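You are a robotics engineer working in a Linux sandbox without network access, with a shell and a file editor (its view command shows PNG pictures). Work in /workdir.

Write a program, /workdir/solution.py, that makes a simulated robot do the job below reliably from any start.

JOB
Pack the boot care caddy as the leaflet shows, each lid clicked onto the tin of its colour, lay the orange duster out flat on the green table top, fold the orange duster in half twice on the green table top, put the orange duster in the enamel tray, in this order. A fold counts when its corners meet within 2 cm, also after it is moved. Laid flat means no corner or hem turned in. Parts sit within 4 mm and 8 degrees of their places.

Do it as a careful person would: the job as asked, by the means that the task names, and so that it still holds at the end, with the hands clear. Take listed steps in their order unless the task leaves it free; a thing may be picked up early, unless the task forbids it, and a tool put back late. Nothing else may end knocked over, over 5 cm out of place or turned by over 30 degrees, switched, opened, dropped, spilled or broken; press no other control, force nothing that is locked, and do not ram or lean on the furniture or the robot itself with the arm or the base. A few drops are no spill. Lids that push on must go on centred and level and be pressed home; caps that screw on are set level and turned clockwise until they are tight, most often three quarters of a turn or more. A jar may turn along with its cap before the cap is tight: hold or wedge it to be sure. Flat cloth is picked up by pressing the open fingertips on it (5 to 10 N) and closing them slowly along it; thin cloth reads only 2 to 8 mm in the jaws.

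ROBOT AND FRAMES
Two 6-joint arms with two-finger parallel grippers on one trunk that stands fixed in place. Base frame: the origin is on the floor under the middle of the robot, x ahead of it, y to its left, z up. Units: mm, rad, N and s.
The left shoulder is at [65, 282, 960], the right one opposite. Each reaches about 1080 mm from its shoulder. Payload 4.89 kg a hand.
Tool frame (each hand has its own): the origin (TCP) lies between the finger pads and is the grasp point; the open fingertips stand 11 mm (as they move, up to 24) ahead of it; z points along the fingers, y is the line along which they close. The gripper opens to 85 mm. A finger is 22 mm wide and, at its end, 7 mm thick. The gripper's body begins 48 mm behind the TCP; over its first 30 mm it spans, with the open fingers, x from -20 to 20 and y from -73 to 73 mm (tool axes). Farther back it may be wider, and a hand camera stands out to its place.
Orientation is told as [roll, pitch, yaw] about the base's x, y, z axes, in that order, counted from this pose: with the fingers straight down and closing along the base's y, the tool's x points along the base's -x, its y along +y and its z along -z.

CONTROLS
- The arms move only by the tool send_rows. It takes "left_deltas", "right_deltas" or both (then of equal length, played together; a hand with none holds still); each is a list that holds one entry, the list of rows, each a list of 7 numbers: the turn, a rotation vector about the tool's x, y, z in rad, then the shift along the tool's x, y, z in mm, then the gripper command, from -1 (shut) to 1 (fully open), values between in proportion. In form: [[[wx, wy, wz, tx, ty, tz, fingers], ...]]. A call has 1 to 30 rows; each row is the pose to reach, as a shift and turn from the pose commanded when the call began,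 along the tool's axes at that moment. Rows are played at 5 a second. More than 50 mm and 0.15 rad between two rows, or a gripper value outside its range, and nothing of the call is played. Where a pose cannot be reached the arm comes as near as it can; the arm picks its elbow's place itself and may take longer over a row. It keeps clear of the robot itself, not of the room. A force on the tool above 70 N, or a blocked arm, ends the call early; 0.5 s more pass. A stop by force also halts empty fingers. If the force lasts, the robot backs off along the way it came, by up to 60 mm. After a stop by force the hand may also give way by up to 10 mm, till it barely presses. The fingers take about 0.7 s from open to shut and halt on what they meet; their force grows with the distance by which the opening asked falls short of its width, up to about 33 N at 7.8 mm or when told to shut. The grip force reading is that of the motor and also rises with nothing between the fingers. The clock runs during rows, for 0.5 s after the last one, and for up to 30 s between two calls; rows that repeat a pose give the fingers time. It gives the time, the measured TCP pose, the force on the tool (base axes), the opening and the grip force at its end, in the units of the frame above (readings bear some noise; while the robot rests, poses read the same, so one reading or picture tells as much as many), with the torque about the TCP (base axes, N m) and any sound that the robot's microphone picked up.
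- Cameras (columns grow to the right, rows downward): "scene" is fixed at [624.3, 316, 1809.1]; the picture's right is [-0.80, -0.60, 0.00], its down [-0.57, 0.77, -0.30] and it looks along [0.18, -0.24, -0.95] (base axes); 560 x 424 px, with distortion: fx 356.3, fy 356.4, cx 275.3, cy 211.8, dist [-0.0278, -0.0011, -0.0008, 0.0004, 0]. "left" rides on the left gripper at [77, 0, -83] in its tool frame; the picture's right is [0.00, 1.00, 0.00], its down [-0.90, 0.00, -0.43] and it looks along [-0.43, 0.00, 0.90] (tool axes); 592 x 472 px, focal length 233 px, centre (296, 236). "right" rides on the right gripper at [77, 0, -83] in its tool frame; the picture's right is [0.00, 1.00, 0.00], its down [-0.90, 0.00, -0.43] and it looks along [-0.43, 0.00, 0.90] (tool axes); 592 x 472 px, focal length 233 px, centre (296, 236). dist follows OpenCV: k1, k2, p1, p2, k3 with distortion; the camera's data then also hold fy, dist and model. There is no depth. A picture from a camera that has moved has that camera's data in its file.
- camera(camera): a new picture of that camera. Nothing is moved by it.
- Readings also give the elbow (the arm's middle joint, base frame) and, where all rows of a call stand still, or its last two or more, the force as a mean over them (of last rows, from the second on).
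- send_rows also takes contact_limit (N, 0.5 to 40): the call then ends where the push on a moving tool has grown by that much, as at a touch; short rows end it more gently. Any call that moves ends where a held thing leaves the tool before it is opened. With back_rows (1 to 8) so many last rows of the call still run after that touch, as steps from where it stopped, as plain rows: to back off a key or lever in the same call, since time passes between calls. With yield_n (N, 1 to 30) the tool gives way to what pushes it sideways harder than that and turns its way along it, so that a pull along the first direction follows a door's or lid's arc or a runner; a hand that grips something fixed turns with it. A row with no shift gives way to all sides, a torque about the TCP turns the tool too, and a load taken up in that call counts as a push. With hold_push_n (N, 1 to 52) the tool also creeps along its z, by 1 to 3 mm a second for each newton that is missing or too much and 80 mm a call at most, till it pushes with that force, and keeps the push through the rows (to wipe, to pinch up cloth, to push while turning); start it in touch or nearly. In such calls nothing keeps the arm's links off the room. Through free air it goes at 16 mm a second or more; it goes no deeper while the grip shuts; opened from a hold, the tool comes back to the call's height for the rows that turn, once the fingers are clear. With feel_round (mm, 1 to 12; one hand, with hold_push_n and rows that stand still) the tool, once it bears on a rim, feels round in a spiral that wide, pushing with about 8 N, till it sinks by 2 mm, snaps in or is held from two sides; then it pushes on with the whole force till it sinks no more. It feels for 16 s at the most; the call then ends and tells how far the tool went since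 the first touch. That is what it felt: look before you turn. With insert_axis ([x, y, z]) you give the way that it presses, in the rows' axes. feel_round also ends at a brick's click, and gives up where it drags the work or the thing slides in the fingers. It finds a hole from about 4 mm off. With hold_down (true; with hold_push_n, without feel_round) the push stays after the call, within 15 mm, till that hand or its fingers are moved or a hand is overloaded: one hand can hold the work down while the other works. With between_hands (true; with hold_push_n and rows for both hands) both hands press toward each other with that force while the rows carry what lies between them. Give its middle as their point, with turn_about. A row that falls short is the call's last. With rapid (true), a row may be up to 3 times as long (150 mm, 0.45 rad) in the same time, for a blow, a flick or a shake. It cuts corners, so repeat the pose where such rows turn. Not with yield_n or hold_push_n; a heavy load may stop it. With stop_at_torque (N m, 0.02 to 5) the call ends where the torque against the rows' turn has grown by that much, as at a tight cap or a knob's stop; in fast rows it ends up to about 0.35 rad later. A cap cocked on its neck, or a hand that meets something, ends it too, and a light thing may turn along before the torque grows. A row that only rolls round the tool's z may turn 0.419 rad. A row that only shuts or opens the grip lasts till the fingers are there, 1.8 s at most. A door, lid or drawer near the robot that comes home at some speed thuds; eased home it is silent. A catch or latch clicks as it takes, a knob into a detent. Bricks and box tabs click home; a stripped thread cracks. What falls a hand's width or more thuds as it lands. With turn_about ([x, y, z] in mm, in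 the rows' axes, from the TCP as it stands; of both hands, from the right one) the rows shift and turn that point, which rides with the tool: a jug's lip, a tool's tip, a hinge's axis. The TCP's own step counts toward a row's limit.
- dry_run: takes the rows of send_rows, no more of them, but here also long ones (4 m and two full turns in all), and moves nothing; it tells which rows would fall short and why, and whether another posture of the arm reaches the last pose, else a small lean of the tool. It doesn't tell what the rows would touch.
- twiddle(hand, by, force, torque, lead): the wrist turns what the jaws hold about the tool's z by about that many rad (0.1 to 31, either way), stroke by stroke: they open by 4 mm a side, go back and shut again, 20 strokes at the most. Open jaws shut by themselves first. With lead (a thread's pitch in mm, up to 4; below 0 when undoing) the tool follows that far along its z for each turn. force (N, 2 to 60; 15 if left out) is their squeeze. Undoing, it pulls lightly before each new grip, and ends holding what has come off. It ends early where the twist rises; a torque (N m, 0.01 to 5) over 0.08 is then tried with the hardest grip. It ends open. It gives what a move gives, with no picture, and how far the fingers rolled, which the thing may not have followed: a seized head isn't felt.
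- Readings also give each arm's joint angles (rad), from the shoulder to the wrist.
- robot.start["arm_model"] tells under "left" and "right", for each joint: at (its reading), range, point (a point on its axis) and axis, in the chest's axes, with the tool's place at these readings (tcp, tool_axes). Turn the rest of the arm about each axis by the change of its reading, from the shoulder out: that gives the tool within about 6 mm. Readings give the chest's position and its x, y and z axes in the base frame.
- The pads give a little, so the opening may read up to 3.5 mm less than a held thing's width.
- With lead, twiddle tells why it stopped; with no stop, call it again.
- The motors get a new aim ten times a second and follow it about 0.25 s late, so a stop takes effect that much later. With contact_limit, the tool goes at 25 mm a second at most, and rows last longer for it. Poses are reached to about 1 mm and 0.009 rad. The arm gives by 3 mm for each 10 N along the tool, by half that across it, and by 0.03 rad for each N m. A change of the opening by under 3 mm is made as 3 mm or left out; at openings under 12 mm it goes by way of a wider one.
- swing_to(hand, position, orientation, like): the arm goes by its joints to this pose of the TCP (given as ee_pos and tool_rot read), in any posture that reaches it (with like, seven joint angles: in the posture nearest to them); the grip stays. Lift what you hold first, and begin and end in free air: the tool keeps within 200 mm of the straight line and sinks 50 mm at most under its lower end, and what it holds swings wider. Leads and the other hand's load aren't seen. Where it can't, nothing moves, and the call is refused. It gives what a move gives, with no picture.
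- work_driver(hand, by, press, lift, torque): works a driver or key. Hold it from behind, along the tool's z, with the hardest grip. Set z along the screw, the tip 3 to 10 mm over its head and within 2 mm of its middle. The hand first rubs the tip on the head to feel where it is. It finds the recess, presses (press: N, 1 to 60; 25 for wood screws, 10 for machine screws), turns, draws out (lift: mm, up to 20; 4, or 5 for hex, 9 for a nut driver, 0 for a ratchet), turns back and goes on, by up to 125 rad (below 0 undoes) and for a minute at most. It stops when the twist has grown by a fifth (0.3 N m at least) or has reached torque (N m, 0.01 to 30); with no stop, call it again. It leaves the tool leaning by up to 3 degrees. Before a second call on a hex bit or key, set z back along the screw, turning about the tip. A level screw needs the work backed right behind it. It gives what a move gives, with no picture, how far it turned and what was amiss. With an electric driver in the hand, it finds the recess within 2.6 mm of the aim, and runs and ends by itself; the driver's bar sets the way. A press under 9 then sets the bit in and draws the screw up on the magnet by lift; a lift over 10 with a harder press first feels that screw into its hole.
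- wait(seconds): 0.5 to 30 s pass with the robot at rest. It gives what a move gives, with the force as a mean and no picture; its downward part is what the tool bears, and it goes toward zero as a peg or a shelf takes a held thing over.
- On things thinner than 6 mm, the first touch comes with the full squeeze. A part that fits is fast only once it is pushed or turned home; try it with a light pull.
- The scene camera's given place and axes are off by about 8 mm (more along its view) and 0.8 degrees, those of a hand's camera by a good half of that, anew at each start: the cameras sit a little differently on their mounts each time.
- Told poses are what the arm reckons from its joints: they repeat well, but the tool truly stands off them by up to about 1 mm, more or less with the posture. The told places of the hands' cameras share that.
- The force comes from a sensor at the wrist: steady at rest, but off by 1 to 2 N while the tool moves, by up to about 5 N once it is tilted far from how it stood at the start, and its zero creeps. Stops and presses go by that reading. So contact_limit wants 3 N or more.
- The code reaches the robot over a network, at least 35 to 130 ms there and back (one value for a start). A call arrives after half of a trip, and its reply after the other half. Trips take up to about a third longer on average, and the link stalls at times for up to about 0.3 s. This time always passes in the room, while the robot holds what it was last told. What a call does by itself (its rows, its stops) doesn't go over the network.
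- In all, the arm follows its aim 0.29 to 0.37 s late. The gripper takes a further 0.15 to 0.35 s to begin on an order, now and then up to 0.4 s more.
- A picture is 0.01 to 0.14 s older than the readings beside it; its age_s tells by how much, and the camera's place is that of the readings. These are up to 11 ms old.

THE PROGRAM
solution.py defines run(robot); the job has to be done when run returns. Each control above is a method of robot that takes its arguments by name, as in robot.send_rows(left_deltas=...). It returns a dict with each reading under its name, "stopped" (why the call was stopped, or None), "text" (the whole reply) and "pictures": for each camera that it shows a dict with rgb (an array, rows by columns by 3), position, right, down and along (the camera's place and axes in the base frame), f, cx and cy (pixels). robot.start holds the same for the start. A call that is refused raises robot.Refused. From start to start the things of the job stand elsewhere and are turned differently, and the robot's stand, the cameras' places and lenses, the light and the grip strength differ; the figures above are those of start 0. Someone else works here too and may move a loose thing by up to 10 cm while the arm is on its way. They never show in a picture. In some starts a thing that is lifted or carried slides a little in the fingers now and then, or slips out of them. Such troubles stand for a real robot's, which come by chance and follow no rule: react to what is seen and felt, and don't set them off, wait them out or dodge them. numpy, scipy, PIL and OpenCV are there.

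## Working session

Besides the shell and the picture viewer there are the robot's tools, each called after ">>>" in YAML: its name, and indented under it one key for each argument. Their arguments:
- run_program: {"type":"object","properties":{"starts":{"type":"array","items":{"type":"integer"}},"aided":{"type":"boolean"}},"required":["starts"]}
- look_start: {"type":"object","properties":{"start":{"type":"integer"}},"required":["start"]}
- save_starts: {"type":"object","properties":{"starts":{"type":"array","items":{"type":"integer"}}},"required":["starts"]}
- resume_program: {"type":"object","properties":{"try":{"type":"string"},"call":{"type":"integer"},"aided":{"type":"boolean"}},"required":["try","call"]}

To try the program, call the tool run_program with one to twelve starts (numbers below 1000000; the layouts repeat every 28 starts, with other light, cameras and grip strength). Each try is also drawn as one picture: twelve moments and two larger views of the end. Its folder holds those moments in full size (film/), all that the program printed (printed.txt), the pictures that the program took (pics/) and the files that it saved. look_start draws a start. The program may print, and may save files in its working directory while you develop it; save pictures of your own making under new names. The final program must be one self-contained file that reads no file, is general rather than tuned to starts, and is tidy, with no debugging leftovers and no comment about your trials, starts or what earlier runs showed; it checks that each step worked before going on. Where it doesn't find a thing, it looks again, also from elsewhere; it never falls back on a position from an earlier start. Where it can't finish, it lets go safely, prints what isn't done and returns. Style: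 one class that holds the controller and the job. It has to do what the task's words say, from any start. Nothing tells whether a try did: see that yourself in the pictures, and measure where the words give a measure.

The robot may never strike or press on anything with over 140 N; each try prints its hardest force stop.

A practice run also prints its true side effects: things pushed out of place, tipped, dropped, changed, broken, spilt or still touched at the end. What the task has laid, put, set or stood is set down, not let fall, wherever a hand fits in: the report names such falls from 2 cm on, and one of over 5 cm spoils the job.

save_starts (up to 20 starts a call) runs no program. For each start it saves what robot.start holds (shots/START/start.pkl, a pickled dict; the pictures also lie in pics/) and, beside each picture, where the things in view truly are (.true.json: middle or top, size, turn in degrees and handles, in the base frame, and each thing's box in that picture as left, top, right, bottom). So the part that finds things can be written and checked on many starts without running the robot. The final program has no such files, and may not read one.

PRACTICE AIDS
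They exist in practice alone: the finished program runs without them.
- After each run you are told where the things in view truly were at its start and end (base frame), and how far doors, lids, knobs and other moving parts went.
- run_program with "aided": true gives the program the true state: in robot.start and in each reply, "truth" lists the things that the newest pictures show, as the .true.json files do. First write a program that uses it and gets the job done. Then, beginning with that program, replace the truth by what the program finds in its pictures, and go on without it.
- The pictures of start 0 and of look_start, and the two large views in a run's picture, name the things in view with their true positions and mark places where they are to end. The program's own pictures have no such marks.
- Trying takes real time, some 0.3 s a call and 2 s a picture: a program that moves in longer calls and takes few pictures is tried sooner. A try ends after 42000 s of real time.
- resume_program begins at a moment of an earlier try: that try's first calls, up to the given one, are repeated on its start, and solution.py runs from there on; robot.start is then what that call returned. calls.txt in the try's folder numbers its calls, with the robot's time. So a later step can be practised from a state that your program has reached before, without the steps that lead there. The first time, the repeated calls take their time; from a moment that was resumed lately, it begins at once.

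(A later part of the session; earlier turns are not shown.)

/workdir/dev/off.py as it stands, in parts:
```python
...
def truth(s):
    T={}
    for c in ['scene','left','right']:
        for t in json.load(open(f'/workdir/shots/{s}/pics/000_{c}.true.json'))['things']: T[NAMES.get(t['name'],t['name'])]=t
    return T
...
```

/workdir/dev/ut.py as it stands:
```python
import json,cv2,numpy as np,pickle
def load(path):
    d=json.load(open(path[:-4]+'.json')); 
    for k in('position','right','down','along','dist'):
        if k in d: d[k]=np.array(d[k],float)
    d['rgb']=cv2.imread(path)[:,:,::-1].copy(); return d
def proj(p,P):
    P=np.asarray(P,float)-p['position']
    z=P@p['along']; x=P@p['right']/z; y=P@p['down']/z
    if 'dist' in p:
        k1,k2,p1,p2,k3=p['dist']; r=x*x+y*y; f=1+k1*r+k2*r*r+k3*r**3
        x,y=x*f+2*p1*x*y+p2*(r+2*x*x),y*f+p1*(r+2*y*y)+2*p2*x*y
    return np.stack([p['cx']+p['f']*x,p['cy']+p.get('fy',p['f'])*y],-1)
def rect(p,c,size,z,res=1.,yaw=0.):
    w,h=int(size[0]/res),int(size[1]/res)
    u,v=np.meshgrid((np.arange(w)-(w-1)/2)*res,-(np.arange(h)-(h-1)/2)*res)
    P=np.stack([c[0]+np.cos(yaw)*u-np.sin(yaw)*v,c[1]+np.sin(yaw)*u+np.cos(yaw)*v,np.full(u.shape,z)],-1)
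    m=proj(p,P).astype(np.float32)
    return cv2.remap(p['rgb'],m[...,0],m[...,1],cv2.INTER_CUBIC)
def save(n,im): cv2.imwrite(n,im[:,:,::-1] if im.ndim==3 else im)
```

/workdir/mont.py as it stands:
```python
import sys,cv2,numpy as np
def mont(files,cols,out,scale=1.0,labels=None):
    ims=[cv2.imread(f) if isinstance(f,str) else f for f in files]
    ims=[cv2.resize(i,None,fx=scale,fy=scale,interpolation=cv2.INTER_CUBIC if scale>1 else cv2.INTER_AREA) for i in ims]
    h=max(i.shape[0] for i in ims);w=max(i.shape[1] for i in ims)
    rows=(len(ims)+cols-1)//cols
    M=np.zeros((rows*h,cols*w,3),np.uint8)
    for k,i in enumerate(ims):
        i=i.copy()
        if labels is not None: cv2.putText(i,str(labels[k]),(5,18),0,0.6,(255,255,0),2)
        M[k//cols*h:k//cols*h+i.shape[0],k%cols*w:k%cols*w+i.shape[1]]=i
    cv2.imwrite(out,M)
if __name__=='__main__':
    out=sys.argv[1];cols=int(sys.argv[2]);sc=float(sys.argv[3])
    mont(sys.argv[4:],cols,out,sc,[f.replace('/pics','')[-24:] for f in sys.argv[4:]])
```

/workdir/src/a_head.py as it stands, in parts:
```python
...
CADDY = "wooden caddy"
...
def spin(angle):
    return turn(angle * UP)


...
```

```bash
cd /workdir && cat src/e_caddy.py
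```

```text
    # ---------------------------------------------------------------- packing the caddy

    def seat(self, name):
        return compose(self.things[CADDY], (np.array(SEATS[name], float), np.eye(3)))

    @staticmethod
    def hold(shape, pitch, shift):
        """The tool's pose in the frame of a part that it grips at this pitch, so far from its middle."""
        axes = tool_axes(0, pitch)
        tip = np.array([shift + 6 * np.tan(pitch), 0, GRIP_HEIGHT[shape] + 11 * abs(np.sin(pitch))])
        return tip - fingertip(2 * SIZE[shape][1]) * axes[:, 2], axes

    def best_turn(self, name, pose, hold, spare, lift, rolls=(0,)):
        """The turn of a part about its upright axis, and its roll, that suit the hand best at this pose."""
        hand, shape = self.packer, shape_of(name)
        others = {other: place for other, place in self.things.items() if other != name}
        best = None
        for yaw in np.radians(np.arange(0, 360, 180 if shape == "brush" else 12)):
            for roll in rolls:
                twist = spin(yaw) @ turn((roll, 0, 0))
                tool = compose((pose[0], pose[1] @ twist), hold)
                if self.reaches(hand, tool, 3) and self.reaches(hand, raised(tool, lift), 3):
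                    room = self.room(tool, 2 * SIZE[shape][1] + spare, others)
                    cost = (160 * abs(roll) + 1.5 * abs(self.posture(hand, tool)[2])
                            - 0.4 * min(room, 15) - 5 * min(room - 1.5, 0))
                    if best is None or cost < best.cost:
                        best = SimpleNamespace(cost=cost, twist=twist, roll=roll, room=room, tool=tool)
                    break
        return best

    def plan(self, name):
        """Chooses how to hold a part so that the hand reaches, and has room at, both ends of its way."""
        shape = shape_of(name)
        rolls = np.radians(sorted(np.arange(-18, 19, 1.5), key=abs)) if shape == "brush" else (0,)
        pitches = np.radians(sorted(np.arange(-30, 31, 5), key=abs))
        best = None
        for pitch, shift in itertools.product(pitches, (0, -12, 12, -24, 24) if shape == "brush" else (0,)):
            cost = 20 * abs(pitch) + 0.1 * abs(shift)
            if best and cost - 10 > best.cost:
                continue
            hold = self.hold(shape, pitch, shift)
            put = self.best_turn(name, self.seat(name), hold, 5, 28, rolls)
            take = put and self.best_turn(name, self.things[name], hold, 12, 40, rolls[:13])
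            if take and (best is None or cost + put.cost + take.cost < best.cost):
                best = SimpleNamespace(cost=cost + put.cost + take.cost, hold=hold, put=put, take=take)
        return best

    def take(self, name):
        """Picks a part up from the table; gives the plan by which it is held."""
        hand, shape = self.packer, shape_of(name)
        width, height = 2 * SIZE[shape][1], SIZE[shape][2]
        for _ in range(4):
            if name not in self.things and not self.search(name):
                return None
            plan, before = self.plan(name), self.things[name]
            if plan is None:
                return None
            opening = width + np.clip(8 + plan.take.room, 7, 16)
            over = raised(plan.take.tool, 92 - GRIP_HEIGHT[shape])
            self.travel(hand, over, over[0][2], opening=opening, settle=2)
            if not self.update(self.look(hand), before[0], 170, name):
                self.search(name)
                continue
            plan = self.plan(name)
            if plan is None or np.linalg.norm(self.things[name][0] - before[0]) > 25:
                continue
            tool = plan.take.tool
            opening = width + np.clip(8 + plan.take.room, 7, 16)
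            self.travel(hand, raised(tool, max(height, 34) + 8 - GRIP_HEIGHT[shape]), over[0][2] - 3,
                        opening=opening, settle=1)
            if not self.move(hand, tool, contact_limit=5):
                self.grip(hand, 0)
                if abs(self.width(hand) - width + 0.5) < 3:
                    return plan
                self.grip(hand, opening)
            self.move(hand, raised(self.pose(hand), 80))
        return None

    def holds(self, name):
        return abs(self.width(self.packer) - 2 * SIZE[shape_of(name)][1] + 0.5) < 4

    def carry_height(self, name, goal):
        """The level of a carried part's foot that takes it and the hand over all that stands on its way."""
        start, level = self.pose(self.packer)[0], TABLE + 62
        for other, (position, _) in self.things.items():
            gap = min(np.linalg.norm((start + share * (goal - start) - position)[:2]) for share in np.linspace(0, 1, 30))
            if other != name and gap < 130:
                level = max(level, position[2] + SIZE[shape_of(other)][2] + 12)
        return level

    def see_in_hand(self, view, name, held):
        """Where a held part sits in the tool's frame, as it may have slid or tipped between the pads."""
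        tool = self.pose(self.packer)
        expected = compose(tool, held)
        lengthwise, closing, upright = expected[1].T

        def shift(direction, size):
            return (*size * direction, 0, 0, 0)

        def tip(size):
            return (*np.cross(upright * SIZE[shape_of(name)][2], size * closing), *size * closing)

        firm = self.fit(view, name, expected, [shift(lengthwise, 2.5)], slight=[shift(closing, 2)])
        loose = [self.fit(view, name, expected, [shift(lengthwise, size), shift(upright, size), tip(0.03 * size)],
                          slight=[shift(closing, 2)]) for size in (3, 7, 14)]
        fit = min(filter(None, loose), key=lambda fit: fit.error, default=None)
        self.dbg_hand(name, view, firm, fit, expected)  #DBG
        if firm and (fit is None or firm.error < fit.error + (0.35 if name == "black brush" else 0.15)):
            fit = firm
        return compose(invert(tool), fit.pose) if fit and fit.support > 0.6 else None

    def see_caddy(self, view, others):
        """Brings the caddy's pose up to date from a view; tells how far it had moved."""
        before = self.things[CADDY]
        fit = self.fit(view, CADDY, before, self.level_freedoms("caddy", 6), others)
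        if not fit or fit.support < 0.7:
            fit = self.detect(view, [CADDY], before[0], 260).get(CADDY)
        self.dbg_caddy(view, fit)  #DBG
        if not fit or fit.support < 0.7:
            return None
        self.things[CADDY] = fit.pose
        self.things.update({name: self.seat(name) for name in self.packed})
        return np.linalg.norm(fit.pose[0] - before[0]) + 100 * np.linalg.norm(fit.pose[1][:, 0] - before[1][:, 0])

    def over_seat(self, name, plan, held, height):
        """The tool pose that has a held part's foot so high over its seat, as upright as the arm can make it."""
        position, axes = self.seat(name)
        planned = axes @ plan.put.twist @ plan.hold[1]
        tipped = Rotation.from_matrix(axes @ plan.put.twist @ held[1].T @ planned.T).as_rotvec()
        for share in (1, 0.75, 0.5, 0.25, 0) if np.linalg.norm(tipped) > 0.05 else (0,):
            tool = turn(share * tipped) @ planned
            pose = position - tool @ held[0], tool
            if self.reaches(self.packer, raised(pose, 20)):
                break
        return raised(pose, height)

    def sight_seat(self, name, plan, held):
        """Hovers over a part's seat until the caddy is seen to stand still; gives how the part is held."""
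        hand = self.packer
        for attempt in range(5):
            seat = self.seat(name)[0]
            over = self.over_seat(name, plan, held, TABLE + 62 - seat[2])
            level = self.carry_height(name, seat) + plan.hold[0][2]
            self.travel(hand, over, level, settle=2)
            for rise in (0, 70, 160):
                if rise:
                    self.move(hand, raised(over, rise), settle=2)
                if not self.holds(name):
                    return None
                view = self.look(hand)
                held = held if rise else self.see_in_hand(view, name, held) or held
                others = {other: pose for other, pose in self.things.items() if other != CADDY}
                moved = self.see_caddy(view, {**others, name: compose(self.pose(hand), held)})
                if moved is not None:
                    break
            if moved is None or moved < 12:
                break
        return held

    def put(self, name, plan):
        """Carries the held part to its seat, sets it in and lets go."""
        hand, shape = self.packer, shape_of(name)
        held, depth = invert(plan.hold), 8 if shape == "lid" else 14
        del self.things[name]
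        for _ in range(4):
            held = self.sight_seat(name, plan, held)
            if held is None:
                return False
            home = self.over_seat(name, plan, held, 0)
            for _ in range(2):
                self.move(hand, raised(home, depth + 4 + 14 * abs(plan.put.roll)), settle=1)
            self.move(hand, raised(home, -3), contact_limit=6)
            self.dbg('touch', name, self.pose(hand)[0] - home[0])  #DBG
            if self.pose(hand)[0][2] - home[0][2] > depth / 2 and self.holds(name):
                self.press(hand, 12, 5, feel_round=5)
                self.dbg('felt', name, self.pose(hand)[0] - home[0])  #DBG
                self.move(hand, raised(self.pose(hand), home[0][2] - 3 - self.pose(hand)[0][2]), contact_limit=6)
                self.dbg('touch', name, self.pose(hand)[0] - home[0])  #DBG
            if self.pose(hand)[0][2] - home[0][2] < depth / 2:
                break
        else:
            return False
        self.grip(hand, 2 * SIZE[shape][1] + np.clip(3 + plan.put.room, 5, 10))
        self.move(hand, raised(self.pose(hand), 30 if shape == "lid" else 60))
        return True

    def click(self, name):
        """Presses a lid home on its tin with the shut fingertips."""
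        hand, axes = self.packer, self.pose(self.packer)[1]
        lowest = fingertip(0) * axes[:, 2] - 9 * np.clip(10 * axes[2, 0], -1, 1) * axes[:, 0]
        top = self.seat(name)[0] + SIZE["lid"][2] * UP - lowest, axes
        self.move(hand, raised(top, 25), opening=0, settle=3)
        self.move(hand, raised(top, -3), contact_limit=5)
        self.dbg('on lid', name, self.pose(hand)[0] - top[0])  #DBG
        for _ in range(2):
            if not self.snapped():
                self.press(hand, 52, 8)
                self.dbg('pressed', name, self.pose(hand)[0] - top[0])  #DBG
        self.move(hand, raised(top, 50))
        return self.snapped()

    def snapped(self):
        return any("snap" in sound or "click" in sound for sound in self.heard)

    def sits(self, name):
        """Looks whether a part stands in its seat."""
        seat = self.seat(name)
        view = self.look_at(self.packer, seat[0] + 20 * UP, 190, opening=85)
        others = {other: pose for other, pose in self.things.items() if other != CADDY}
        self.see_caddy(view, {**others, name: seat})
        seat = self.seat(name)
        fit = self.fit(view, name, seat, self.level_freedoms(shape_of(name), 2), others)
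        self.dbg_sits(name, view, fit, others)  #DBG
        return True

    def pack(self):
        for name in SEATS:
            for _ in range(3):
                plan = self.take(name)
                self.dbg_plan(name, plan)  #DBG
                self.heard.clear()
                if plan and self.put(name, plan) and (shape_of(name) != "lid" or self.click(name)) and self.sits(name):
                    self.packed.append(name)
                    self.things[name] = self.seat(name)
                    break
            else:
                return False
        return True
```

```bash
cd /workdir && cat src/f_cloth.py src/y_run.py src/z_debug.py dev/res.sh dev/x1.py dev/x2.py dev/off.py
```

```text
    # ---------------------------------------------------------------- seeing the duster

    def silhouette(self, view, centre, level=2.0):
        """The outline of the duster as a view shows it, counter-clockwise, with a point every millimetre."""
        places = self.grid(centre, 340, 1)
        tone, shown = self.plan_view(view, places, TABLE + level)
        orange = (shown & (self.likeness(tone, "orange") > 0.5)).astype(np.uint8)
        for name, (position, axes) in self.things.items():
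            half_x, half_y, height = SIZE[shape_of(name)]
            box = position + np.array(list(itertools.product(
                (-half_x - 4, half_x + 4), (-half_y - 4, half_y + 4), (0, height + 3)))) @ axes.T
            shadow = view.eye + (box - view.eye) * (TABLE + level - view.eye[2]) / (box - view.eye)[:, 2:]
            cv2.fillConvexPoly(orange, cv2.convexHull((shadow[:, 1::-1] - places[0, 0, ::-1]).astype(np.int32)), 0)
        contours, _ = cv2.findContours(cv2.medianBlur(orange, 3), cv2.RETR_EXTERNAL, cv2.CHAIN_APPROX_NONE)
        contour = max(contours, key=cv2.contourArea, default=None)
        if contour is None or cv2.contourArea(contour) < 6000:
            return None
        contour = contour[:, 0, ::-1]
        cut = ndimage.binary_dilation(np.pad(~shown[1:-1, 1:-1], 1, constant_values=True), iterations=3)
        rim = ndimage.gaussian_filter1d(places[0, 0] + contour, 1.5, axis=0, mode="wrap")
        area = cv2.contourArea(rim.astype(np.float32), oriented=True)
        rim = np.concatenate([rim, rim[:1]])[::int(np.sign(area))]
        walked = np.concatenate([[0], np.cumsum(np.linalg.norm(np.diff(rim, axis=0), axis=1))])
        rim = np.stack([np.interp(np.arange(int(walked[-1])), walked, rim[:, k]) for k in (0, 1)], 1)
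        moments = cv2.moments(rim.astype(np.float32))
        return SimpleNamespace(rim=rim, area=abs(area), cut=cut[tuple(contour.T)].sum() > 8, view=view,
                               centre=np.array([moments["m10"], moments["m01"]]) / moments["m00"])

    def see_duster(self, hand, centre, distance=360):
        """Looks at the duster from above until all of it is in the picture."""
        for _ in range(3):
            seen = self.silhouette(self.look_at(hand, at(centre, TABLE), distance, opening=85), centre)
            self.dbg_cloth(seen)  #DBG
            if seen is None or not seen.cut:
                break
            centre, distance = seen.centre, distance + 30
        return seen

    @staticmethod
    def corner(rim, index):
        """The tip of the outline near a point of it, and the directions of the edges after and before."""
        lines = []
        for way in (1, -1):
            points = rim[(index + way * np.arange(8, 45)) % len(rim)]
            direction = np.linalg.svd(points - points.mean(0))[2][0]
            lines.append((points.mean(0), direction * np.sign(direction @ (points[-1] - points[0]))))
        (first, after), (second, before) = lines
        tip = first + after * np.linalg.lstsq(np.stack([after, -before], 1), second - first, rcond=None)[0][0]
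        return SimpleNamespace(tip=tip if np.linalg.norm(tip - rim[index]) < 5 else rim[index], index=index,
                               after=after, before=before, inward=unit(after + before),
                               angle=(heading(before) - heading(after)) % (2 * np.pi))

    # ---------------------------------------------------------------- handling cloth

    def tip(self, hand):
        position, axes = self.pose(hand)
        return position + fingertip(self.width(hand)) * axes[:, 2]

    def leaned(self, hand, tip, axes):
        """The tool's pose with its shut fingertips at a place, leaning outward as far as the arm needs."""
        outward = unit((tip - self.shoulder(hand)) * (1, 1, 0))
        for lean in np.radians(np.arange(0, 60, 0.5)):
            tool = turn(lean * np.cross(outward, UP)) @ axes
            pose = tip - fingertip(0) * tool[:, 2], tool
            if self.posture(hand, pose)[0] < 806:
                break
        return pose

    def sweep(self, *stations, step=35.0, opening=None, settle=0, **options):
        """Leads the fingertips of one hand or both through stations: {hand: (place, yaw, lean)}."""
        now = {}
        for hand in stations[0]:
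            lean, yaw = split(self.pose(hand)[1])
            roll = self.posture(hand, self.pose(hand))[2]
            place, goal = stations[0][hand][:2]
            likely = roll - self.posture(hand, (place, tool_axes(goal)))[2]
            now[hand] = self.pose(hand)[0] + fingertip(0) * self.pose(hand)[1][:, 2], goal - likely - wrap(
                goal - yaw - likely), lean
        dense = {hand: [] for hand in now}
        for start, goal in zip((now,) + stations, stations):
            for hand, share in itertools.product(now, np.linspace(0, 1, 80)):
                tip, yaw, lean = (a + share * (b - a) for a, b in zip(start[hand], goal[hand]))
                dense[hand].append(self.leaned(hand, tip, turn(lean) @ tool_axes(yaw)))
        effort = np.max([[max(np.linalg.norm(b[0] - a[0]) / step, np.linalg.norm(b[1] - a[1]) / 0.16)
                          for a, b in zip(poses, poses[1:])] for poses in dense.values()], 0).cumsum()
        picks = 1 + np.searchsorted(effort, np.linspace(0, effort[-1], int(effort[-1]) + 2)[1:] - 1e-9)
        picks = np.concatenate([picks, np.full(settle, picks[-1])])
        return self.play({hand: [(*poses[pick], self.opening[hand] if opening is None else float(opening))
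                                 for pick in picks] for hand, poses in dense.items()}, **options)

    def pinch_axes(self, hand, spot, inward, swing, partner):
        """How a hand should stand to pinch at a spot along a direction and turn by swing afterwards."""
        best = None
        for flip, pitch in itertools.product((-1, 1), np.radians(np.arange(-35, 36, 5))):
            yaw = heading(inward) + flip * np.pi / 2
            axes = tool_axes(yaw, pitch)
            pose = spot - fingertip(0) * axes[:, 2], axes
            rolls = [self.posture(hand, (pose[0], tool_axes(yaw + share * swing)))[2] for share in (0, 0.5, 1)]
            if self.reaches(hand, pose, 6) and max(np.abs(rolls)) < 2.6 and np.ptp(rolls) < abs(swing) + 0.1:
                cost = 40 * abs(pitch) + abs(rolls[1]) - 5 * min(self.room(pose, 40, self.things) - 8, 0)
                if partner is not None:
                    cost += 6 * max(axes[:2, 0] @ unit(partner - spot)[:2], 0)
                if best is None or cost < best[0]:
                    best = cost, yaw, split(axes)[0]
        return best and best[1:]

    def pinch(self, spots, swing=0.0, opening=34.0, force=7.0, clear=25.0):
        """Pinches cloth with one hand or both. A spot is the place of the inner finger, which stays
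        where it is, and the direction in which the outer finger comes toward it."""
        stance = {}
        for hand, (place, inward) in spots.items():
            partner = next((at(spot[0], TABLE) for other, spot in spots.items() if other != hand), None)
            axes = self.pinch_axes(hand, at(place, TABLE), inward, swing, partner)
            if axes is None:
                return None
            stance[hand] = at(place - opening / 2 * inward, TABLE), *axes

        def above(height):
            return {hand: (tip + height * UP, yaw, lean) for hand, (tip, yaw, lean) in stance.items()}

        self.sweep(above(130), above(clear), step=45, opening=opening, settle=1)
        self.sweep(above(7), step=15, contact_limit=6 if clear > 30 else None) if clear > 30 else self.sweep(above(7), step=15)
        self.play({hand: [(*self.pose(hand), opening)] * 4 for hand in spots}, hold_push_n=force)
        self.dbg2('pressed')  #DBG
        widths = [*np.arange(opening, 2.5, -4.0)[1:], 0, 0, 0]
        self.play({hand: [(self.pose(hand)[0] + at(inward, 0) * (opening - width) / 2, self.pose(hand)[1], width)
                          for width in widths] for hand, (_, inward) in spots.items()}, hold_push_n=force)
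        self.dbg2('pinched')  #DBG
        return {hand: yaw for hand, (_, yaw, _) in stance.items()}

    def let_go(self, hands, opening=30.0, away=(0, 0)):
        self.play({hand: [(*self.pose(hand), opening)] * 3 for hand in hands})
        self.play({hand: [(self.pose(hand)[0] + at(away, 0) * min(rise / 30, 1) + rise * UP, self.pose(hand)[1], opening)
                          for rise in (10, 25, 50, 85, 125)] for hand in hands})

    def run(self):
        ok = self.survey()
        self.dbg_survey()  #DBG
        print('packed', ok and self.pack())
        self.look_at(self.packer, self.things[CADDY][0], 260, opening=85)
        self.look_at(self.packer, at((720, 100), TABLE), 380, opening=85)
        self.park(self.packer)
        self.look('scene')
        d = np.array(TRUTH['orange duster']['centre'])
        hand = 'right' if d[1] < 0 else 'left'
        self.look_at(hand, d - (80, 0, 0), 330, opening=85)
        self.park(hand)


def run(robot):
    Job(robot).run()


import time, pickle, traceback
np.set_printoptions(precision=1, suppress=True, linewidth=200)
NAMES={'boot care caddy':'wooden caddy','black polish tin':'black tin','red polish tin':'red tin','green polish tin':'green tin','black tin lid':'black lid','red tin lid':'red lid','green tin lid':'green lid','black shoe brush':'black brush','yellow shoe brush':'yellow brush','leather oil bottle':'oil bottle'}
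TRUTH={}; LOG=[]; T0=time.time()
def dprint(*a,**k):
    with open('dbg.txt','a') as f: print(*a,file=f)
class Spy:
    def __init__(s,r):
        s.r=r; s.start=r.start; s.Refused=r.Refused; s.n=0; s.take(r.start)
    def take(s,o):
        t=o.get('truth') or []
        for x in (t if isinstance(t,list) else t['things']): TRUTH[NAMES.get(x['name'],x['name'])]=dict(x,call=s.n)
        s.t=o.get('time_s',getattr(s,'t',0))
    def __getattr__(s,k):
        def f(**kw):
            s.n+=1; o=getattr(s.r,k)(**kw); s.take(o)
            extra=[l for l in o['text'].split('\n') if l and not l.startswith(('left','right','chest','time_s','truth')) ] if k!='camera' else []
            if extra: dprint(f'   [{s.n} t={s.t}]',' | '.join(extra)[:330],flush=True)
            return o
        return f
def _P(self,*a): dprint(f'{self.robot.n:3} t={self.robot.t:.0f} r={time.time()-T0:.0f}',*a,flush=True)
def _err(name,pose):
    t=TRUTH.get(name)
    if not t: return ''
    c=pose[0]+pose[1][:,2]*SIZE[shape_of(name)][2]/2
    y=np.degrees(wrap(2*(heading(pose[1][:,0])-np.radians(t['yaw'])))/2) if shape_of(name) in('caddy','brush') else 0
    return f"err {c-t['centre']} yaw {y:.1f} tilt {np.degrees(np.arccos(pose[1][2,2])):.1f}/{t['tilt']} @{t['call']}"
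def dbg(self,tag,name,*a):
    h=self.packer; _P(self,tag,name,*a,'F',self.force(h),'w',self.width(h))
def dbg_hand(self,name,view,firm,fit,exp):
    R=self.pose(self.packer)[1]
    _P(self,' inhand',name,*[f and f'e {f.error:.2f} s {f.support:.2f} d {(f.pose[0]-exp[0])@R} {np.degrees(Rotation.from_matrix(f.pose[1]@exp[1].T).as_rotvec()@R[:,1]):.1f} |' for f in(firm,fit)],'exp',_err(name,exp))
def dbg_sits(self,name,view,f,others):
    s=self.seat(name)
    _P(self,' SITS',name,f and f'e {f.error:.2f} s {f.support:.2f} shown {f.shown:.2f} col {self.colour_match(view,name,f.pose,others):.2f} d {f.pose[0]-s[0]}',_err(name,s))
def dbg_caddy(self,view,fit):
    _P(self,' caddy',fit and (f'sup {fit.support:.2f} shown {fit.shown:.2f}',_err(CADDY,fit.pose)))
def dbg_plan(self,name,p):
    _P(self,'TOOK',name,p and f'pitch {np.degrees(np.arcsin(p.hold[1][0,2])):.0f} hold {p.hold[0]} room {p.take.room:.1f} {p.put.room:.1f} roll {np.degrees(p.put.roll):.1f} w {self.width(self.packer)}',name in self.things and _err(name,self.things[name]))
def dbg_survey(self):
    _P(self,'mount',{h:m*[1,1,1,1e3,1e3,1e3] for h,m in self.mount.items()},self.table and (self.table.axes[:,1]*100,self.table.low,self.table.high))
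    for n in [CADDY,*SEATS]: dprint('    ',n,_err(n,self.things[n]) if n in self.things else 'MISSING')
for f in (dbg_sits,dbg,dbg_hand,dbg_caddy,dbg_plan,dbg_survey): setattr(Job,f.__name__,f)
Job.P=_P
_look=Job.look
def look(self,c):
    v=_look(self,c)
    LOG.append(dict(call=self.robot.n,camera=c,hands=v.hands,mount=dict(self.mount),things=dict(self.things),packed=list(self.packed),table=self.table,truth={k:x for k,x in TRUTH.items()},colour=dict(self.table_colour)))
    pickle.dump(LOG,open('log.pkl','wb')); return v
Job.look=look
def run(robot):
    try: Job(Spy(robot)).run()
    except Exception: traceback.print_exc(); print(traceback.format_exc())
import base64
def DT():
    d=TRUTH.get('orange duster',{}); return np.array(d.get('own_corners',np.zeros((4,3))),float)
def dbg2(self,tag):
    _P(self,tag,*[f'{h} tip {self.tip(h)} F {self.force(h)} w {self.width(h)} |' for h in SIDE if self.opening[h]<60])
def dbg_cloth(self,seen):
    d=TRUTH.get('orange duster',{})
    _P(self,'CLOTH',seen and f'area {seen.area:.0f} centre {seen.centre} cut {seen.cut}','open',d.get('lies_open'),'top',d.get('top_z'),DT().astype(int).tolist(),'@',d.get('call'))
Job.dbg2=dbg2; Job.dbg_cloth=dbg_cloth
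def run(robot):
    try:
        j=Job(Spy(robot))
        if robot.start['time_s']>1:
            e=pickle.loads(base64.b64decode(STATE))
            j.mount=e['mount']; j.things=e['things']; j.packed=e['packed']; j.table=e['table']; j.table_colour=e['colour']; j.calibrated=set(j.mount)
            for h in SIDE: j.opening[h]=0. if j.width(h)<12 else j.width(h)
            experiment(j)
        else: j.run()
    except Exception: print(traceback.format_exc())
#!/bin/bash
# res.sh RUN EXPFILE : solution for a resumed try
cd /workdir; ./build.sh >/dev/null
python3 - "$1" >> solution.py <<'P'
import sys,pickle,base64
e=pickle.load(open(f'/workdir/runs/{sys.argv[1]}/log.pkl','rb'))[-1]
print('STATE=',repr(base64.b64encode(pickle.dumps({k:e[k] for k in('mount','things','packed','table','colour')})).decode()))
P
cat $2 >> solution.py; python3 -m py_compile solution.py
Z=np.zeros(3)
def look(j,c):
    j.park('right'); return j.see_duster('left',np.array(c,float))
def extreme(j,s,d): return j.corner(s.rim,int(np.argmax(s.rim@np.array(d,float))))
def spread(j,spots,H,xf,ym,drag=40):
    a,b=spots['right'][0],spots['left'][0]; swing=wrap(np.pi/2-heading(b-a))
    g=j.gap({h:(at(spots[h][0],765),tool_axes(np.pi/2-SIDE[h]*0-swing+np.pi*(h=='left'))) for h in SIDE}); j.P('gap',g)
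    if g<20: raise Exception('gap')
    y=j.pinch(spots,swing)
    if y is None: j.P('no stance'); return
    tips={h:j.tip(h) for h in SIDE}; half=np.linalg.norm((tips['left']-tips['right'])[:2])/2; mid=(tips['left']+tips['right'])/2
    a0=heading(tips['left']-tips['right']); sw=wrap(np.pi/2-a0)
    def st(x,yy,z,share=1.): return {h:(at((x,yy),TABLE+z)+SIDE[h]*half*spin(a0+share*sw)[:,0],y[h]+share*sw,Z) for h in SIDE}
    xt=xf+H+drag
    j.sweep(st(*mid[:2],H+40,0),*[st(mid[0]+s*(xt-mid[0]),mid[1]+s*(ym-mid[1]),H+40,s) for s in(.25,.5,.75,1)],settle=3); j.dbg2('hang')
    j.look('scene'); j.dbg_cloth(None)
    j.sweep(st(xt,ym,H+5),st(xt-60,ym,H-30),st(xf+25,ym,25),st(xf,ym,10),step=22,settle=1); j.dbg2('laid')
    j.let_go(SIDE)
def experiment(j):
    j.park('left')
    y=j.pinch({'right':(np.array([885.,-365]),np.array([0,1.]))},opening=40,clear=80)['right']
    def st(x,yy,z): return {'right':(at((x,yy),TABLE+z),y,Z)}
    j.sweep(st(930,-350,40),st(930,-350,230),st(900,-330,380),st(760,-130,380),settle=3); j.look('scene'); j.dbg_cloth(None)
    j.sweep(st(750,-110,290),st(690,130,50),st(680,220,12),step=25); j.let_go(['right'])
    s=look(j,(700,60)); C=extreme(j,s,(0,-1)); Pp=extreme(j,s,(0,1))
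    j.P('C',C,'P',Pp)
    u=unit(Pp.tip-C.tip)
    spread(j,{'right':(C.tip+44*C.inward,C.inward),'left':(Pp.tip-46*u,-u)},200,640,60)
    s=look(j,(720,60)); C=extreme(j,s,(-.3,-1)); A=extreme(j,s,(1,0))
    j.P('C',C,'A',A,np.linalg.norm(C.tip-A.tip))
    spread(j,{'right':(C.tip+44*C.inward,C.inward),'left':(A.tip+44*A.inward,A.inward)},225,645,30)
    s=look(j,(730,30))
Z=np.zeros(3)
def experiment(j):
    def show(tag):
        j.look('left'); j.look('right'); t=TRUTH['enamel tray']; j.dbg2(tag); j.dbg_cloth(None); j.P('   tray',t['centre'],t['yaw'],t['tilt'],t['call'])
    j.move('left',(np.array([760,-120,900.]),tool_axes(-np.pi/2+.55,np.radians(50))),settle=1)
    show('start')
    y=j.pinch({'right':(np.array([885.,-365]),np.array([0,1.]))},opening=40,clear=80)['right']
    def st(x,yy,z): return {'right':(at((x,yy),TABLE+z),y,Z)}
    show('pinched')
    for p in [(930,-350,40),(930,-350,120),(930,-350,200),(915,-340,290),(900,-330,380)]:
        j.sweep(st(*p),settle=1); show(p)
import sys,json,pickle,glob,time,numpy as np,cv2
sys.path.insert(0,'/workdir/dev'); sys.path.insert(0,'/workdir')
from ut import load
from mont import mont
np.set_printoptions(precision=2,suppress=True,linewidth=200)
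src=''.join(open(f).read() for f in sorted(glob.glob('/workdir/src/[a-y]_*.py')))
exec(compile(src,'sol','exec'),globals())
NAMES={'boot care caddy':'wooden caddy','black polish tin':'black tin','red polish tin':'red tin','green polish tin':'green tin','black tin lid':'black lid','red tin lid':'red lid','green tin lid':'green lid','black shoe brush':'black brush','yellow shoe brush':'yellow brush','leather oil bottle':'oil bottle'}
def truth(s):
    T={}
    for c in ['scene','left','right']:
        for t in json.load(open(f'/workdir/shots/{s}/pics/000_{c}.true.json'))['things']: T[NAMES.get(t['name'],t['name'])]=t
    return T
CAM=np.array([[0,1,0],[-0.9024,0,-0.4309],[-0.4309,0,0.9024]]).T
def blank():
    j=Job.__new__(Job); j.table_colour={}; j.mount={}; j.things={}; j.table=None; j.calibrated=set(); j.dbg_hand=lambda *a:None; j.dbg_caddy=lambda *a:None; j.packed=[]; j.packer='left'; j.state={'chest position':[0,0,960.]}; return j
def getview(j,path,width=85):
    p=load(path); cam=path[:-4].split('_')[-1]
    A=np.array([p['right'],p['down'],p['along']]).T; R=A@CAM.T; pos=p['position']-R@LENS
    j.pose=lambda h:(pos,R); j.width=lambda h:width
    return j.prepare(cam,p)
def draw(j,view,fits,scale=1,mask=True):
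    im=np.ascontiguousarray(np.asarray(view.lens['rgb'])[:,:,::-1]); im=cv2.resize(im,None,fx=scale,fy=scale,interpolation=cv2.INTER_CUBIC)
    if mask:
        cs,_=cv2.findContours(cv2.resize((view.free<.5).astype(np.uint8),None,fx=scale,fy=scale),cv2.RETR_LIST,cv2.CHAIN_APPROX_SIMPLE); cv2.drawContours(im,cs,-1,(255,0,255),1)
    for n,f in fits.items():
        if f is None: continue
        px=(j.project(view,f.pose[0]+f.local@f.pose[1].T)+.5)*scale-.5
        for q in px: cv2.circle(im,tuple(np.round(q*16).astype(int)),8,(255,255,0),-1,cv2.LINE_AA,4)
        cv2.putText(im,f'{n} {f.support:.2f}',tuple((px.mean(0)+[-30,-15*scale]).astype(int)),0,.4,(0,0,255),1)
    return im
def replay(run):
    L=pickle.load(open(f'/workdir/runs/{run}/log.pkl','rb'))
    fs=[f for f in sorted(glob.glob(f'/workdir/runs/{run}/pics/*.png'),key=lambda f:int(f.split('/')[-1].split('_')[0])) if not f.split('/')[-1].startswith('000_')]
    assert len(fs)>=len(L),(len(fs),len(L))
    for e,f in zip(L,fs): e['file']=f
    return {e['call']:e for e in L}
def restore(e,mount=None):
    j=blank(); j.mount=dict(mount or e['mount']); j.things=dict(e['things']); j.calibrated=set(j.mount); j.packed=list(e['packed']); j.table=e['table']; j.table_colour=dict(e['colour'])
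    j.pose=lambda h:e['hands'][h][:2]; j.width=lambda h:e['hands'][h][2]
    return j,j.prepare(e['camera'],load(e['file']))
def tpose(t,n):
    return np.array(t['centre'])-UP*SIZE[shape_of(n)][2]/2,spin(np.radians(t['yaw']))
```

```bash
cd /workdir && ls runs && ls dev v | head -100 && python3 -c "
import json
for t in json.load(open('shots/0/pics/000_scene.true.json'))['things']:
    if 'duster' in t['name'] or 'tray' in t['name']: print(t)
"
```

```text
003_start0
004_start8
006_start15
006_start43
007_start0
007_start16
007_start26
007_start27
007_start5
007_start6
008_start113
008_start114
008_start115
008_start116
008_start119
008_start121
008_start122
008_start123
008_start124
008_start125
008_start126
008_start133
009_start113
010_start113
011_start113
dev:
colstat.py
e1.py
e2.py
e3.py
kin0.py
off.py
res.sh
t1.py
t2.py
t3.py
t4.py
t5.py
t6.py
t7.py
t8.py
t9.py
ut.py
x1.py
x2.py
xlib.py

v:
a.png
b.png
c.png
{'name': 'orange duster', 'centre': [941.0, -319.0, 763.0], 'corners': [[1020.0, -264.0, 745.0], [893.0, -220.0, 747.0], [813.0, -361.0, 753.0], [953.0, -403.0, 749.0]], 'top_z': 822.0, 'own_corners': [[997.0, -248.0, 744.0], [1008.0, -305.0, 750.0], [828.0, -340.0, 741.0], [893.0, -220.0, 747.0]], 'lies_open': 0.28, 'box': [285, 89, 353, 139]}
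{'name': 'tray', 'top': [726.0, -229.0, 744.0], 'size': [194.0, 184.0], 'yaw': -95.0}
{'name': 'enamel tray', 'centre': [726.0, -229.0, 752.0], 'size': [200.0, 190.0, 25.0], 'yaw': -95.0, 'tilt': 0, 'foot_top_z': [740.0, 765.0], 'box': [312, 126, 394, 203]}
```

View /workdir/start0/pics/000_scene.png

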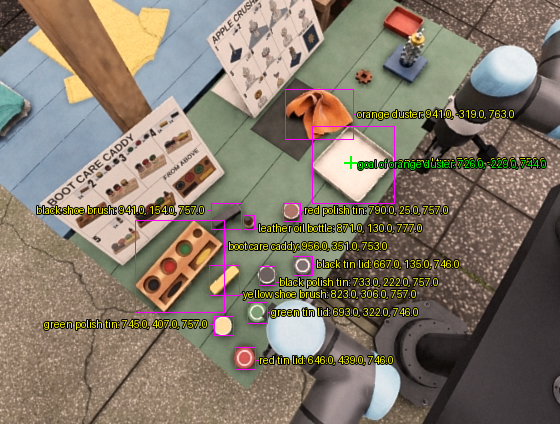

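```bash
cd /workdir && ls runs/004_start8 runs/004_start8/pics runs/011_start113 runs/011_start113/pics | head -150; cat runs/011_start113/dbg.txt | tail -40; cat dev/t9.py
```

```text
runs/004_start8:
calls.txt
film
film.png
pics
printed.txt
solution.py

runs/004_start8/pics:
000_left.json
000_left.png
000_right.json
000_right.png
000_scene.json
000_scene.png
004_right.json
004_right.png
008_right.json
008_right.png
010_right.json
010_right.png
013_scene.json
013_scene.png
017_left.json
017_left.png
018_scene.json
018_scene.png
019_right.json
019_right.png
021_left.json
021_left.png
027_scene.json
027_scene.png
029_scene.json
029_scene.png
033_right.json
033_right.png

runs/011_start113:
calls.txt
dbg.txt
film
film.png
log.pkl
pics
printed.txt
solution.py

runs/011_start113/pics:
200_left.json
200_left.png
201_right.json
201_right.png
207_left.json
207_left.png
208_right.json
208_right.png
210_left.json
210_left.png
211_right.json
211_right.png
213_left.json
213_left.png
214_right.json
214_right.png
216_left.json
216_left.png
217_right.json
217_right.png
219_left.json
219_left.png
220_right.json
220_right.png
222_left.json
222_left.png
223_right.json
223_right.png
  3 t=277 r=15 start
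  3 t=277 r=15 CLOTH None open 0.27 top 819.0 [[994, -317, 747], [1004, -378, 753], [832, -404, 741], [897, -298, 745]] @ 3
  3 t=277 r=15    tray [727.0, -347.0, 752.0] -91.0 0 3
  6 t=286 r=39 pressed right tip [ 885.4 -385.4  744.7] F [-0.5 -1.   4.7] w 40.0 |
  7 t=289 r=61 pinched right tip [ 885.8 -368.3  744.6] F [-0.1 -6.2  6.8] w 2.9 |
  9 t=289 r=64 pinched right tip [ 885.8 -368.3  744.6] F [-0.1 -6.2  6.8] w 2.9 |
  9 t=289 r=64 CLOTH None open 0.26 top 814.0 [[993, -316, 744], [1001, -377, 755], [832, -403, 741], [885, -295, 745]] @ 9
  9 t=289 r=64    tray [727.0, -347.0, 752.0] -91.0 0 9
 12 t=291 r=77 (930, -350, 40) right tip [ 928.9 -347.1  775.9] F [-1.  -0.5 -0.8] w 2.4 |
 12 t=291 r=77 CLOTH None open 0.25 top 820.0 [[1002, -312, 752], [1007, -377, 751], [846, -399, 741], [883, -287, 746]] @ 12
 12 t=291 r=77    tray [735.0, -345.0, 752.0] -89.0 0 12
 15 t=293 r=92 (930, -350, 120) right tip [ 930.3 -350.4  859.8] F [-1.1  0.  -2.5] w 2.4 |
 15 t=293 r=92 CLOTH None open 0.17 top 880.0 [[1007, -311, 750], [1005, -374, 754], [870, -379, 742], [980, -278, 744]] @ 15
 15 t=293 r=92    tray [766.0, -336.0, 753.0] -81.0 0 15
 18 t=295 r=108 (930, -350, 200) right tip [ 930.  -350.5  939.9] F [-0.2 -0.1 -2.4] w 2.4 |
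 18 t=295 r=108 CLOTH None open 0.13 top 961.0 [[1045, -357, 750], [1007, -407, 744], [945, -335, 802], [955, -299, 811]] @ 18
 18 t=295 r=108    tray [842.0, -331.0, 782.0] -81.0 19 18
 21 t=297 r=126 (915, -340, 290) right tip [ 915.1 -339.8 1030.6] F [ 0.1  0.2 -2.9] w 2.4 |
 21 t=297 r=126 CLOTH None open 0.13 top 1053.0 [[930, -349, 789], [970, -413, 821], [916, -298, 907], [953, -291, 901]] @ 21
 21 t=297 r=126    tray [858.0, -318.0, 830.0] -58.0 60 21
 24 t=299 r=145 (900, -330, 380) right tip [ 900.6 -330.2 1119.8] F [-0.5 -0.1 -2. ] w 2.4 |
 24 t=299 r=145 CLOTH None open 0.15 top 1144.0 [[939, -363, 879], [892, -424, 918], [913, -306, 982], [954, -295, 992]] @ 24
 24 t=299 r=145    tray [882.0, -333.0, 876.0] -91.0 74 24
from off import *
ims=[]
for s in range(28):
    T=truth(s); d=T['orange duster']; t=T['enamel tray']; c=T[CADDY]
    P=(np.array(d['corners']+d['own_corners'])-t['centre'])@spin(np.radians(t['yaw']))
    q=np.abs(P[:,:2])-[100,95]; dist=np.linalg.norm(np.maximum(q,0),axis=1)+np.minimum(q.max(1),0); k=dist.argmin()
    print(s,'gap %.0f z %.0f'%(dist[k],P[k,2]+12),'tray',t['centre'][:2],t['yaw'],'duster',d['centre'][:2],'caddy',c['centre'][:2],c['yaw'])
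```

```bash
cd /workdir && cat > dev/t9.py <<'E'
from off import *
for s in range(28):
    T=truth(s); d=T['orange duster']; c=T[CADDY]
    t=T.get('enamel tray') or (T.get('tray') and dict(centre=T['tray']['top'],yaw=T['tray']['yaw']))
    if not t: print(s,'no tray', d['centre']); continue
    P=(np.array(d['corners']+d['own_corners'])-t['centre'])@spin(np.radians(t['yaw']))
    q=np.abs(P[:,:2])-[100,95]; dist=np.linalg.norm(np.maximum(q,0),axis=1)+np.minimum(q.max(1),0); k=dist.argmin()
    print(s,'gap %.0f'%(dist[k]),'tray',t['centre'][:2],t['yaw'],'duster',d['centre'][:2],'caddy',c['centre'][:2],c['yaw'], 'own',np.array(d['own_corners'])[:,:2].astype(int).tolist())
E
cd dev && python3 t9.py; cd ..; for r in runs/008*; do echo $r $(tail -1 $r/calls.txt | cut -c1-80); done; nproc; free -g
```

```text
0 gap 16 tray [726.0, -229.0] -95.0 duster [941.0, -319.0] caddy [956.0, 351.0] -92.0 own [[997, -248], [1008, -305], [828, -340], [893, -220]]
1 gap -7 tray [727.0, -347.0] -91.0 duster [938.0, -393.0] caddy [957.0, 293.0] -122.0 own [[994, -317], [1004, -378], [832, -404], [897, -298]]
2 gap -1 tray [740.0, -289.0] -97.0 duster [952.0, -349.0] caddy [942.0, 282.0] 109.0 own [[1026, -280], [1032, -348], [849, -342], [935, -259]]
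3 gap 46 tray [717.0, -239.0] -96.0 duster [950.0, -360.0] caddy [936.0, 190.0] 76.0 own [[1054, -294], [1027, -343], [846, -359], [910, -263]]
4 gap 1 tray [723.0, -375.0] -84.0 duster [950.0, -398.0] caddy [916.0, 132.0] 87.0 own [[1001, -332], [1018, -386], [838, -395], [915, -293]]
5 gap 7 tray [729.0, -257.0] -106.0 duster [930.0, -335.0] caddy [938.0, 215.0] 73.0 own [[1000, -268], [1018, -326], [843, -330], [859, -253]]
6 gap 3 tray [738.0, -353.0] -104.0 duster [952.0, -366.0] caddy [951.0, 167.0] 83.0 own [[1065, -326], [1039, -361], [842, -380], [888, -263]]
7 gap 1 tray [746.0, -376.0] -81.0 duster [951.0, -336.0] caddy [920.0, 197.0] -87.0 own [[1000, -258], [1024, -321], [863, -336], [894, -251]]
8 gap -8 tray [721.0, -296.0] -94.0 duster [934.0, -309.0] caddy [949.0, 327.0] 96.0 own [[1014, -253], [1022, -307], [833, -292], [912, -195]]
9 gap 10 tray [737.0, -313.0] -79.0 duster [943.0, -376.0] caddy [966.0, 296.0] -71.0 own [[1001, -310], [1025, -358], [859, -373], [884, -282]]
10 gap -45 tray [754.0, -398.0] -92.0 duster [931.0, -355.0] caddy [946.0, 277.0] -75.0 own [[1006, -292], [1016, -375], [841, -338], [913, -240]]
11 gap -5 tray [739.0, -307.0] -99.0 duster [939.0, -324.0] caddy [917.0, 186.0] -92.0 own [[1007, -254], [1018, -316], [845, -329], [915, -247]]
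12 gap 18 tray [731.0, -286.0] -80.0 duster [955.0, -353.0] caddy [952.0, 210.0] 72.0 own [[993, -283], [1030, -337], [859, -375], [897, -260]]
13 gap 14 tray [727.0, -242.0] -91.0 duster [942.0, -294.0] caddy [950.0, 309.0] 76.0 own [[988, -219], [1025, -271], [842, -317], [896, -195]]
14 gap 40 tray [745.0, -221.0] -105.0 duster [956.0, -359.0] caddy [928.0, 141.0] 104.0 own [[1018, -285], [1033, -343], [842, -368], [925, -268]]
15 gap -26 tray [747.0, -314.0] -87.0 duster [942.0, -343.0] caddy [933.0, 289.0] -93.0 own [[1014, -277], [1023, -350], [845, -333], [917, -237]]
16 gap -0 tray [923.0, 227.0] 7.0 duster [1020.0, 445.0] caddy [390.0, 502.0] 174.0 own [[944, 520], [1028, 547], [1024, 371], [937, 374]]
17 gap 27 tray [754.0, -312.0] -93.0 duster [961.0, -448.0] caddy [926.0, 202.0] -94.0 own [[1008, -376], [1029, -415], [854, -442], [925, -343]]
18 gap 11 tray [731.0, -315.0] -78.0 duster [953.0, -384.0] caddy [959.0, 300.0] 64.0 own [[1015, -311], [1034, -368], [854, -382], [922, -303]]
19 gap 55 tray [715.0, -183.0] -97.0 duster [943.0, -335.0] caddy [969.0, 362.0] -78.0 own [[1015, -256], [1008, -320], [835, -334], [924, -246]]
20 gap 21 tray [713.0, -315.0] -88.0 duster [958.0, -383.0] caddy [971.0, 286.0] 82.0 own [[1010, -306], [1031, -382], [844, -390], [924, -281]]
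21 gap 0 tray [728.0, -339.0] -95.0 duster [937.0, -371.0] caddy [971.0, 293.0] 71.0 own [[977, -300], [1018, -361], [834, -388], [888, -286]]
22 gap 15 tray [719.0, -243.0] -82.0 duster [942.0, -341.0] caddy [951.0, 247.0] 68.0 own [[1003, -264], [1028, -331], [842, -332], [905, -250]]
23 gap -9 tray [727.0, -310.0] -95.0 duster [938.0, -355.0] caddy [935.0, 182.0] -89.0 own [[1019, -285], [1014, -360], [832, -346], [908, -253]]
24 gap 13 tray [732.0, -331.0] -99.0 duster [948.0, -381.0] caddy [979.0, 297.0] 106.0 own [[1019, -314], [1040, -382], [845, -397], [926, -295]]
25 gap -14 tray [738.0, -380.0] -86.0 duster [938.0, -340.0] caddy [924.0, 208.0] 80.0 own [[1023, -273], [1026, -338], [852, -335], [924, -251]]
26 gap -29 tray [957.0, 314.0] 0.0 duster [970.0, 499.0] caddy [447.0, 510.0] -149.0 own [[906, 569], [968, 591], [960, 415], [877, 482]]
27 gap 2 tray [725.0, -390.0] -91.0 duster [942.0, -393.0] caddy [917.0, 233.0] -90.0 own [[1008, -317], [1019, -372], [852, -396], [883, -293]]
runs/008_start113 165 273.1 s send_rows
runs/008_start114 156 246.8 s send_rows
runs/008_start115 156 260.6 s send_rows
runs/008_start116 158 266.6 s send_rows
runs/008_start119 179 279.2 s send_rows
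runs/008_start121 158 261.2 s send_rows
runs/008_start122 158 272.5 s send_rows
runs/008_start123 158 261.1 s send_rows
runs/008_start124 158 257.8 s send_rows
runs/008_start125 158 268.7 s send_rows
runs/008_start126 174 275.2 s send_rows
runs/008_start133 158 247.7 s send_rows
2
               total        used        free      shared  buff/cache   available
Mem:               3           0           3           0           0           3
Swap:              0           0           0
```

```bash
cd /workdir && python3 mont.py v/a.png 4 0.75 $(for r in 113 114 115 116 119 121 122 123 124 125 126 133; do ls runs/008_start$r/pics/*_right.png | tail -1; done); ls runs/008_start115/pics | tail
```

```text
176_left.json
176_left.png
178_left.json
178_left.png
180_left.json
180_left.png
183_scene.json
183_scene.png
185_right.json
185_right.png
```

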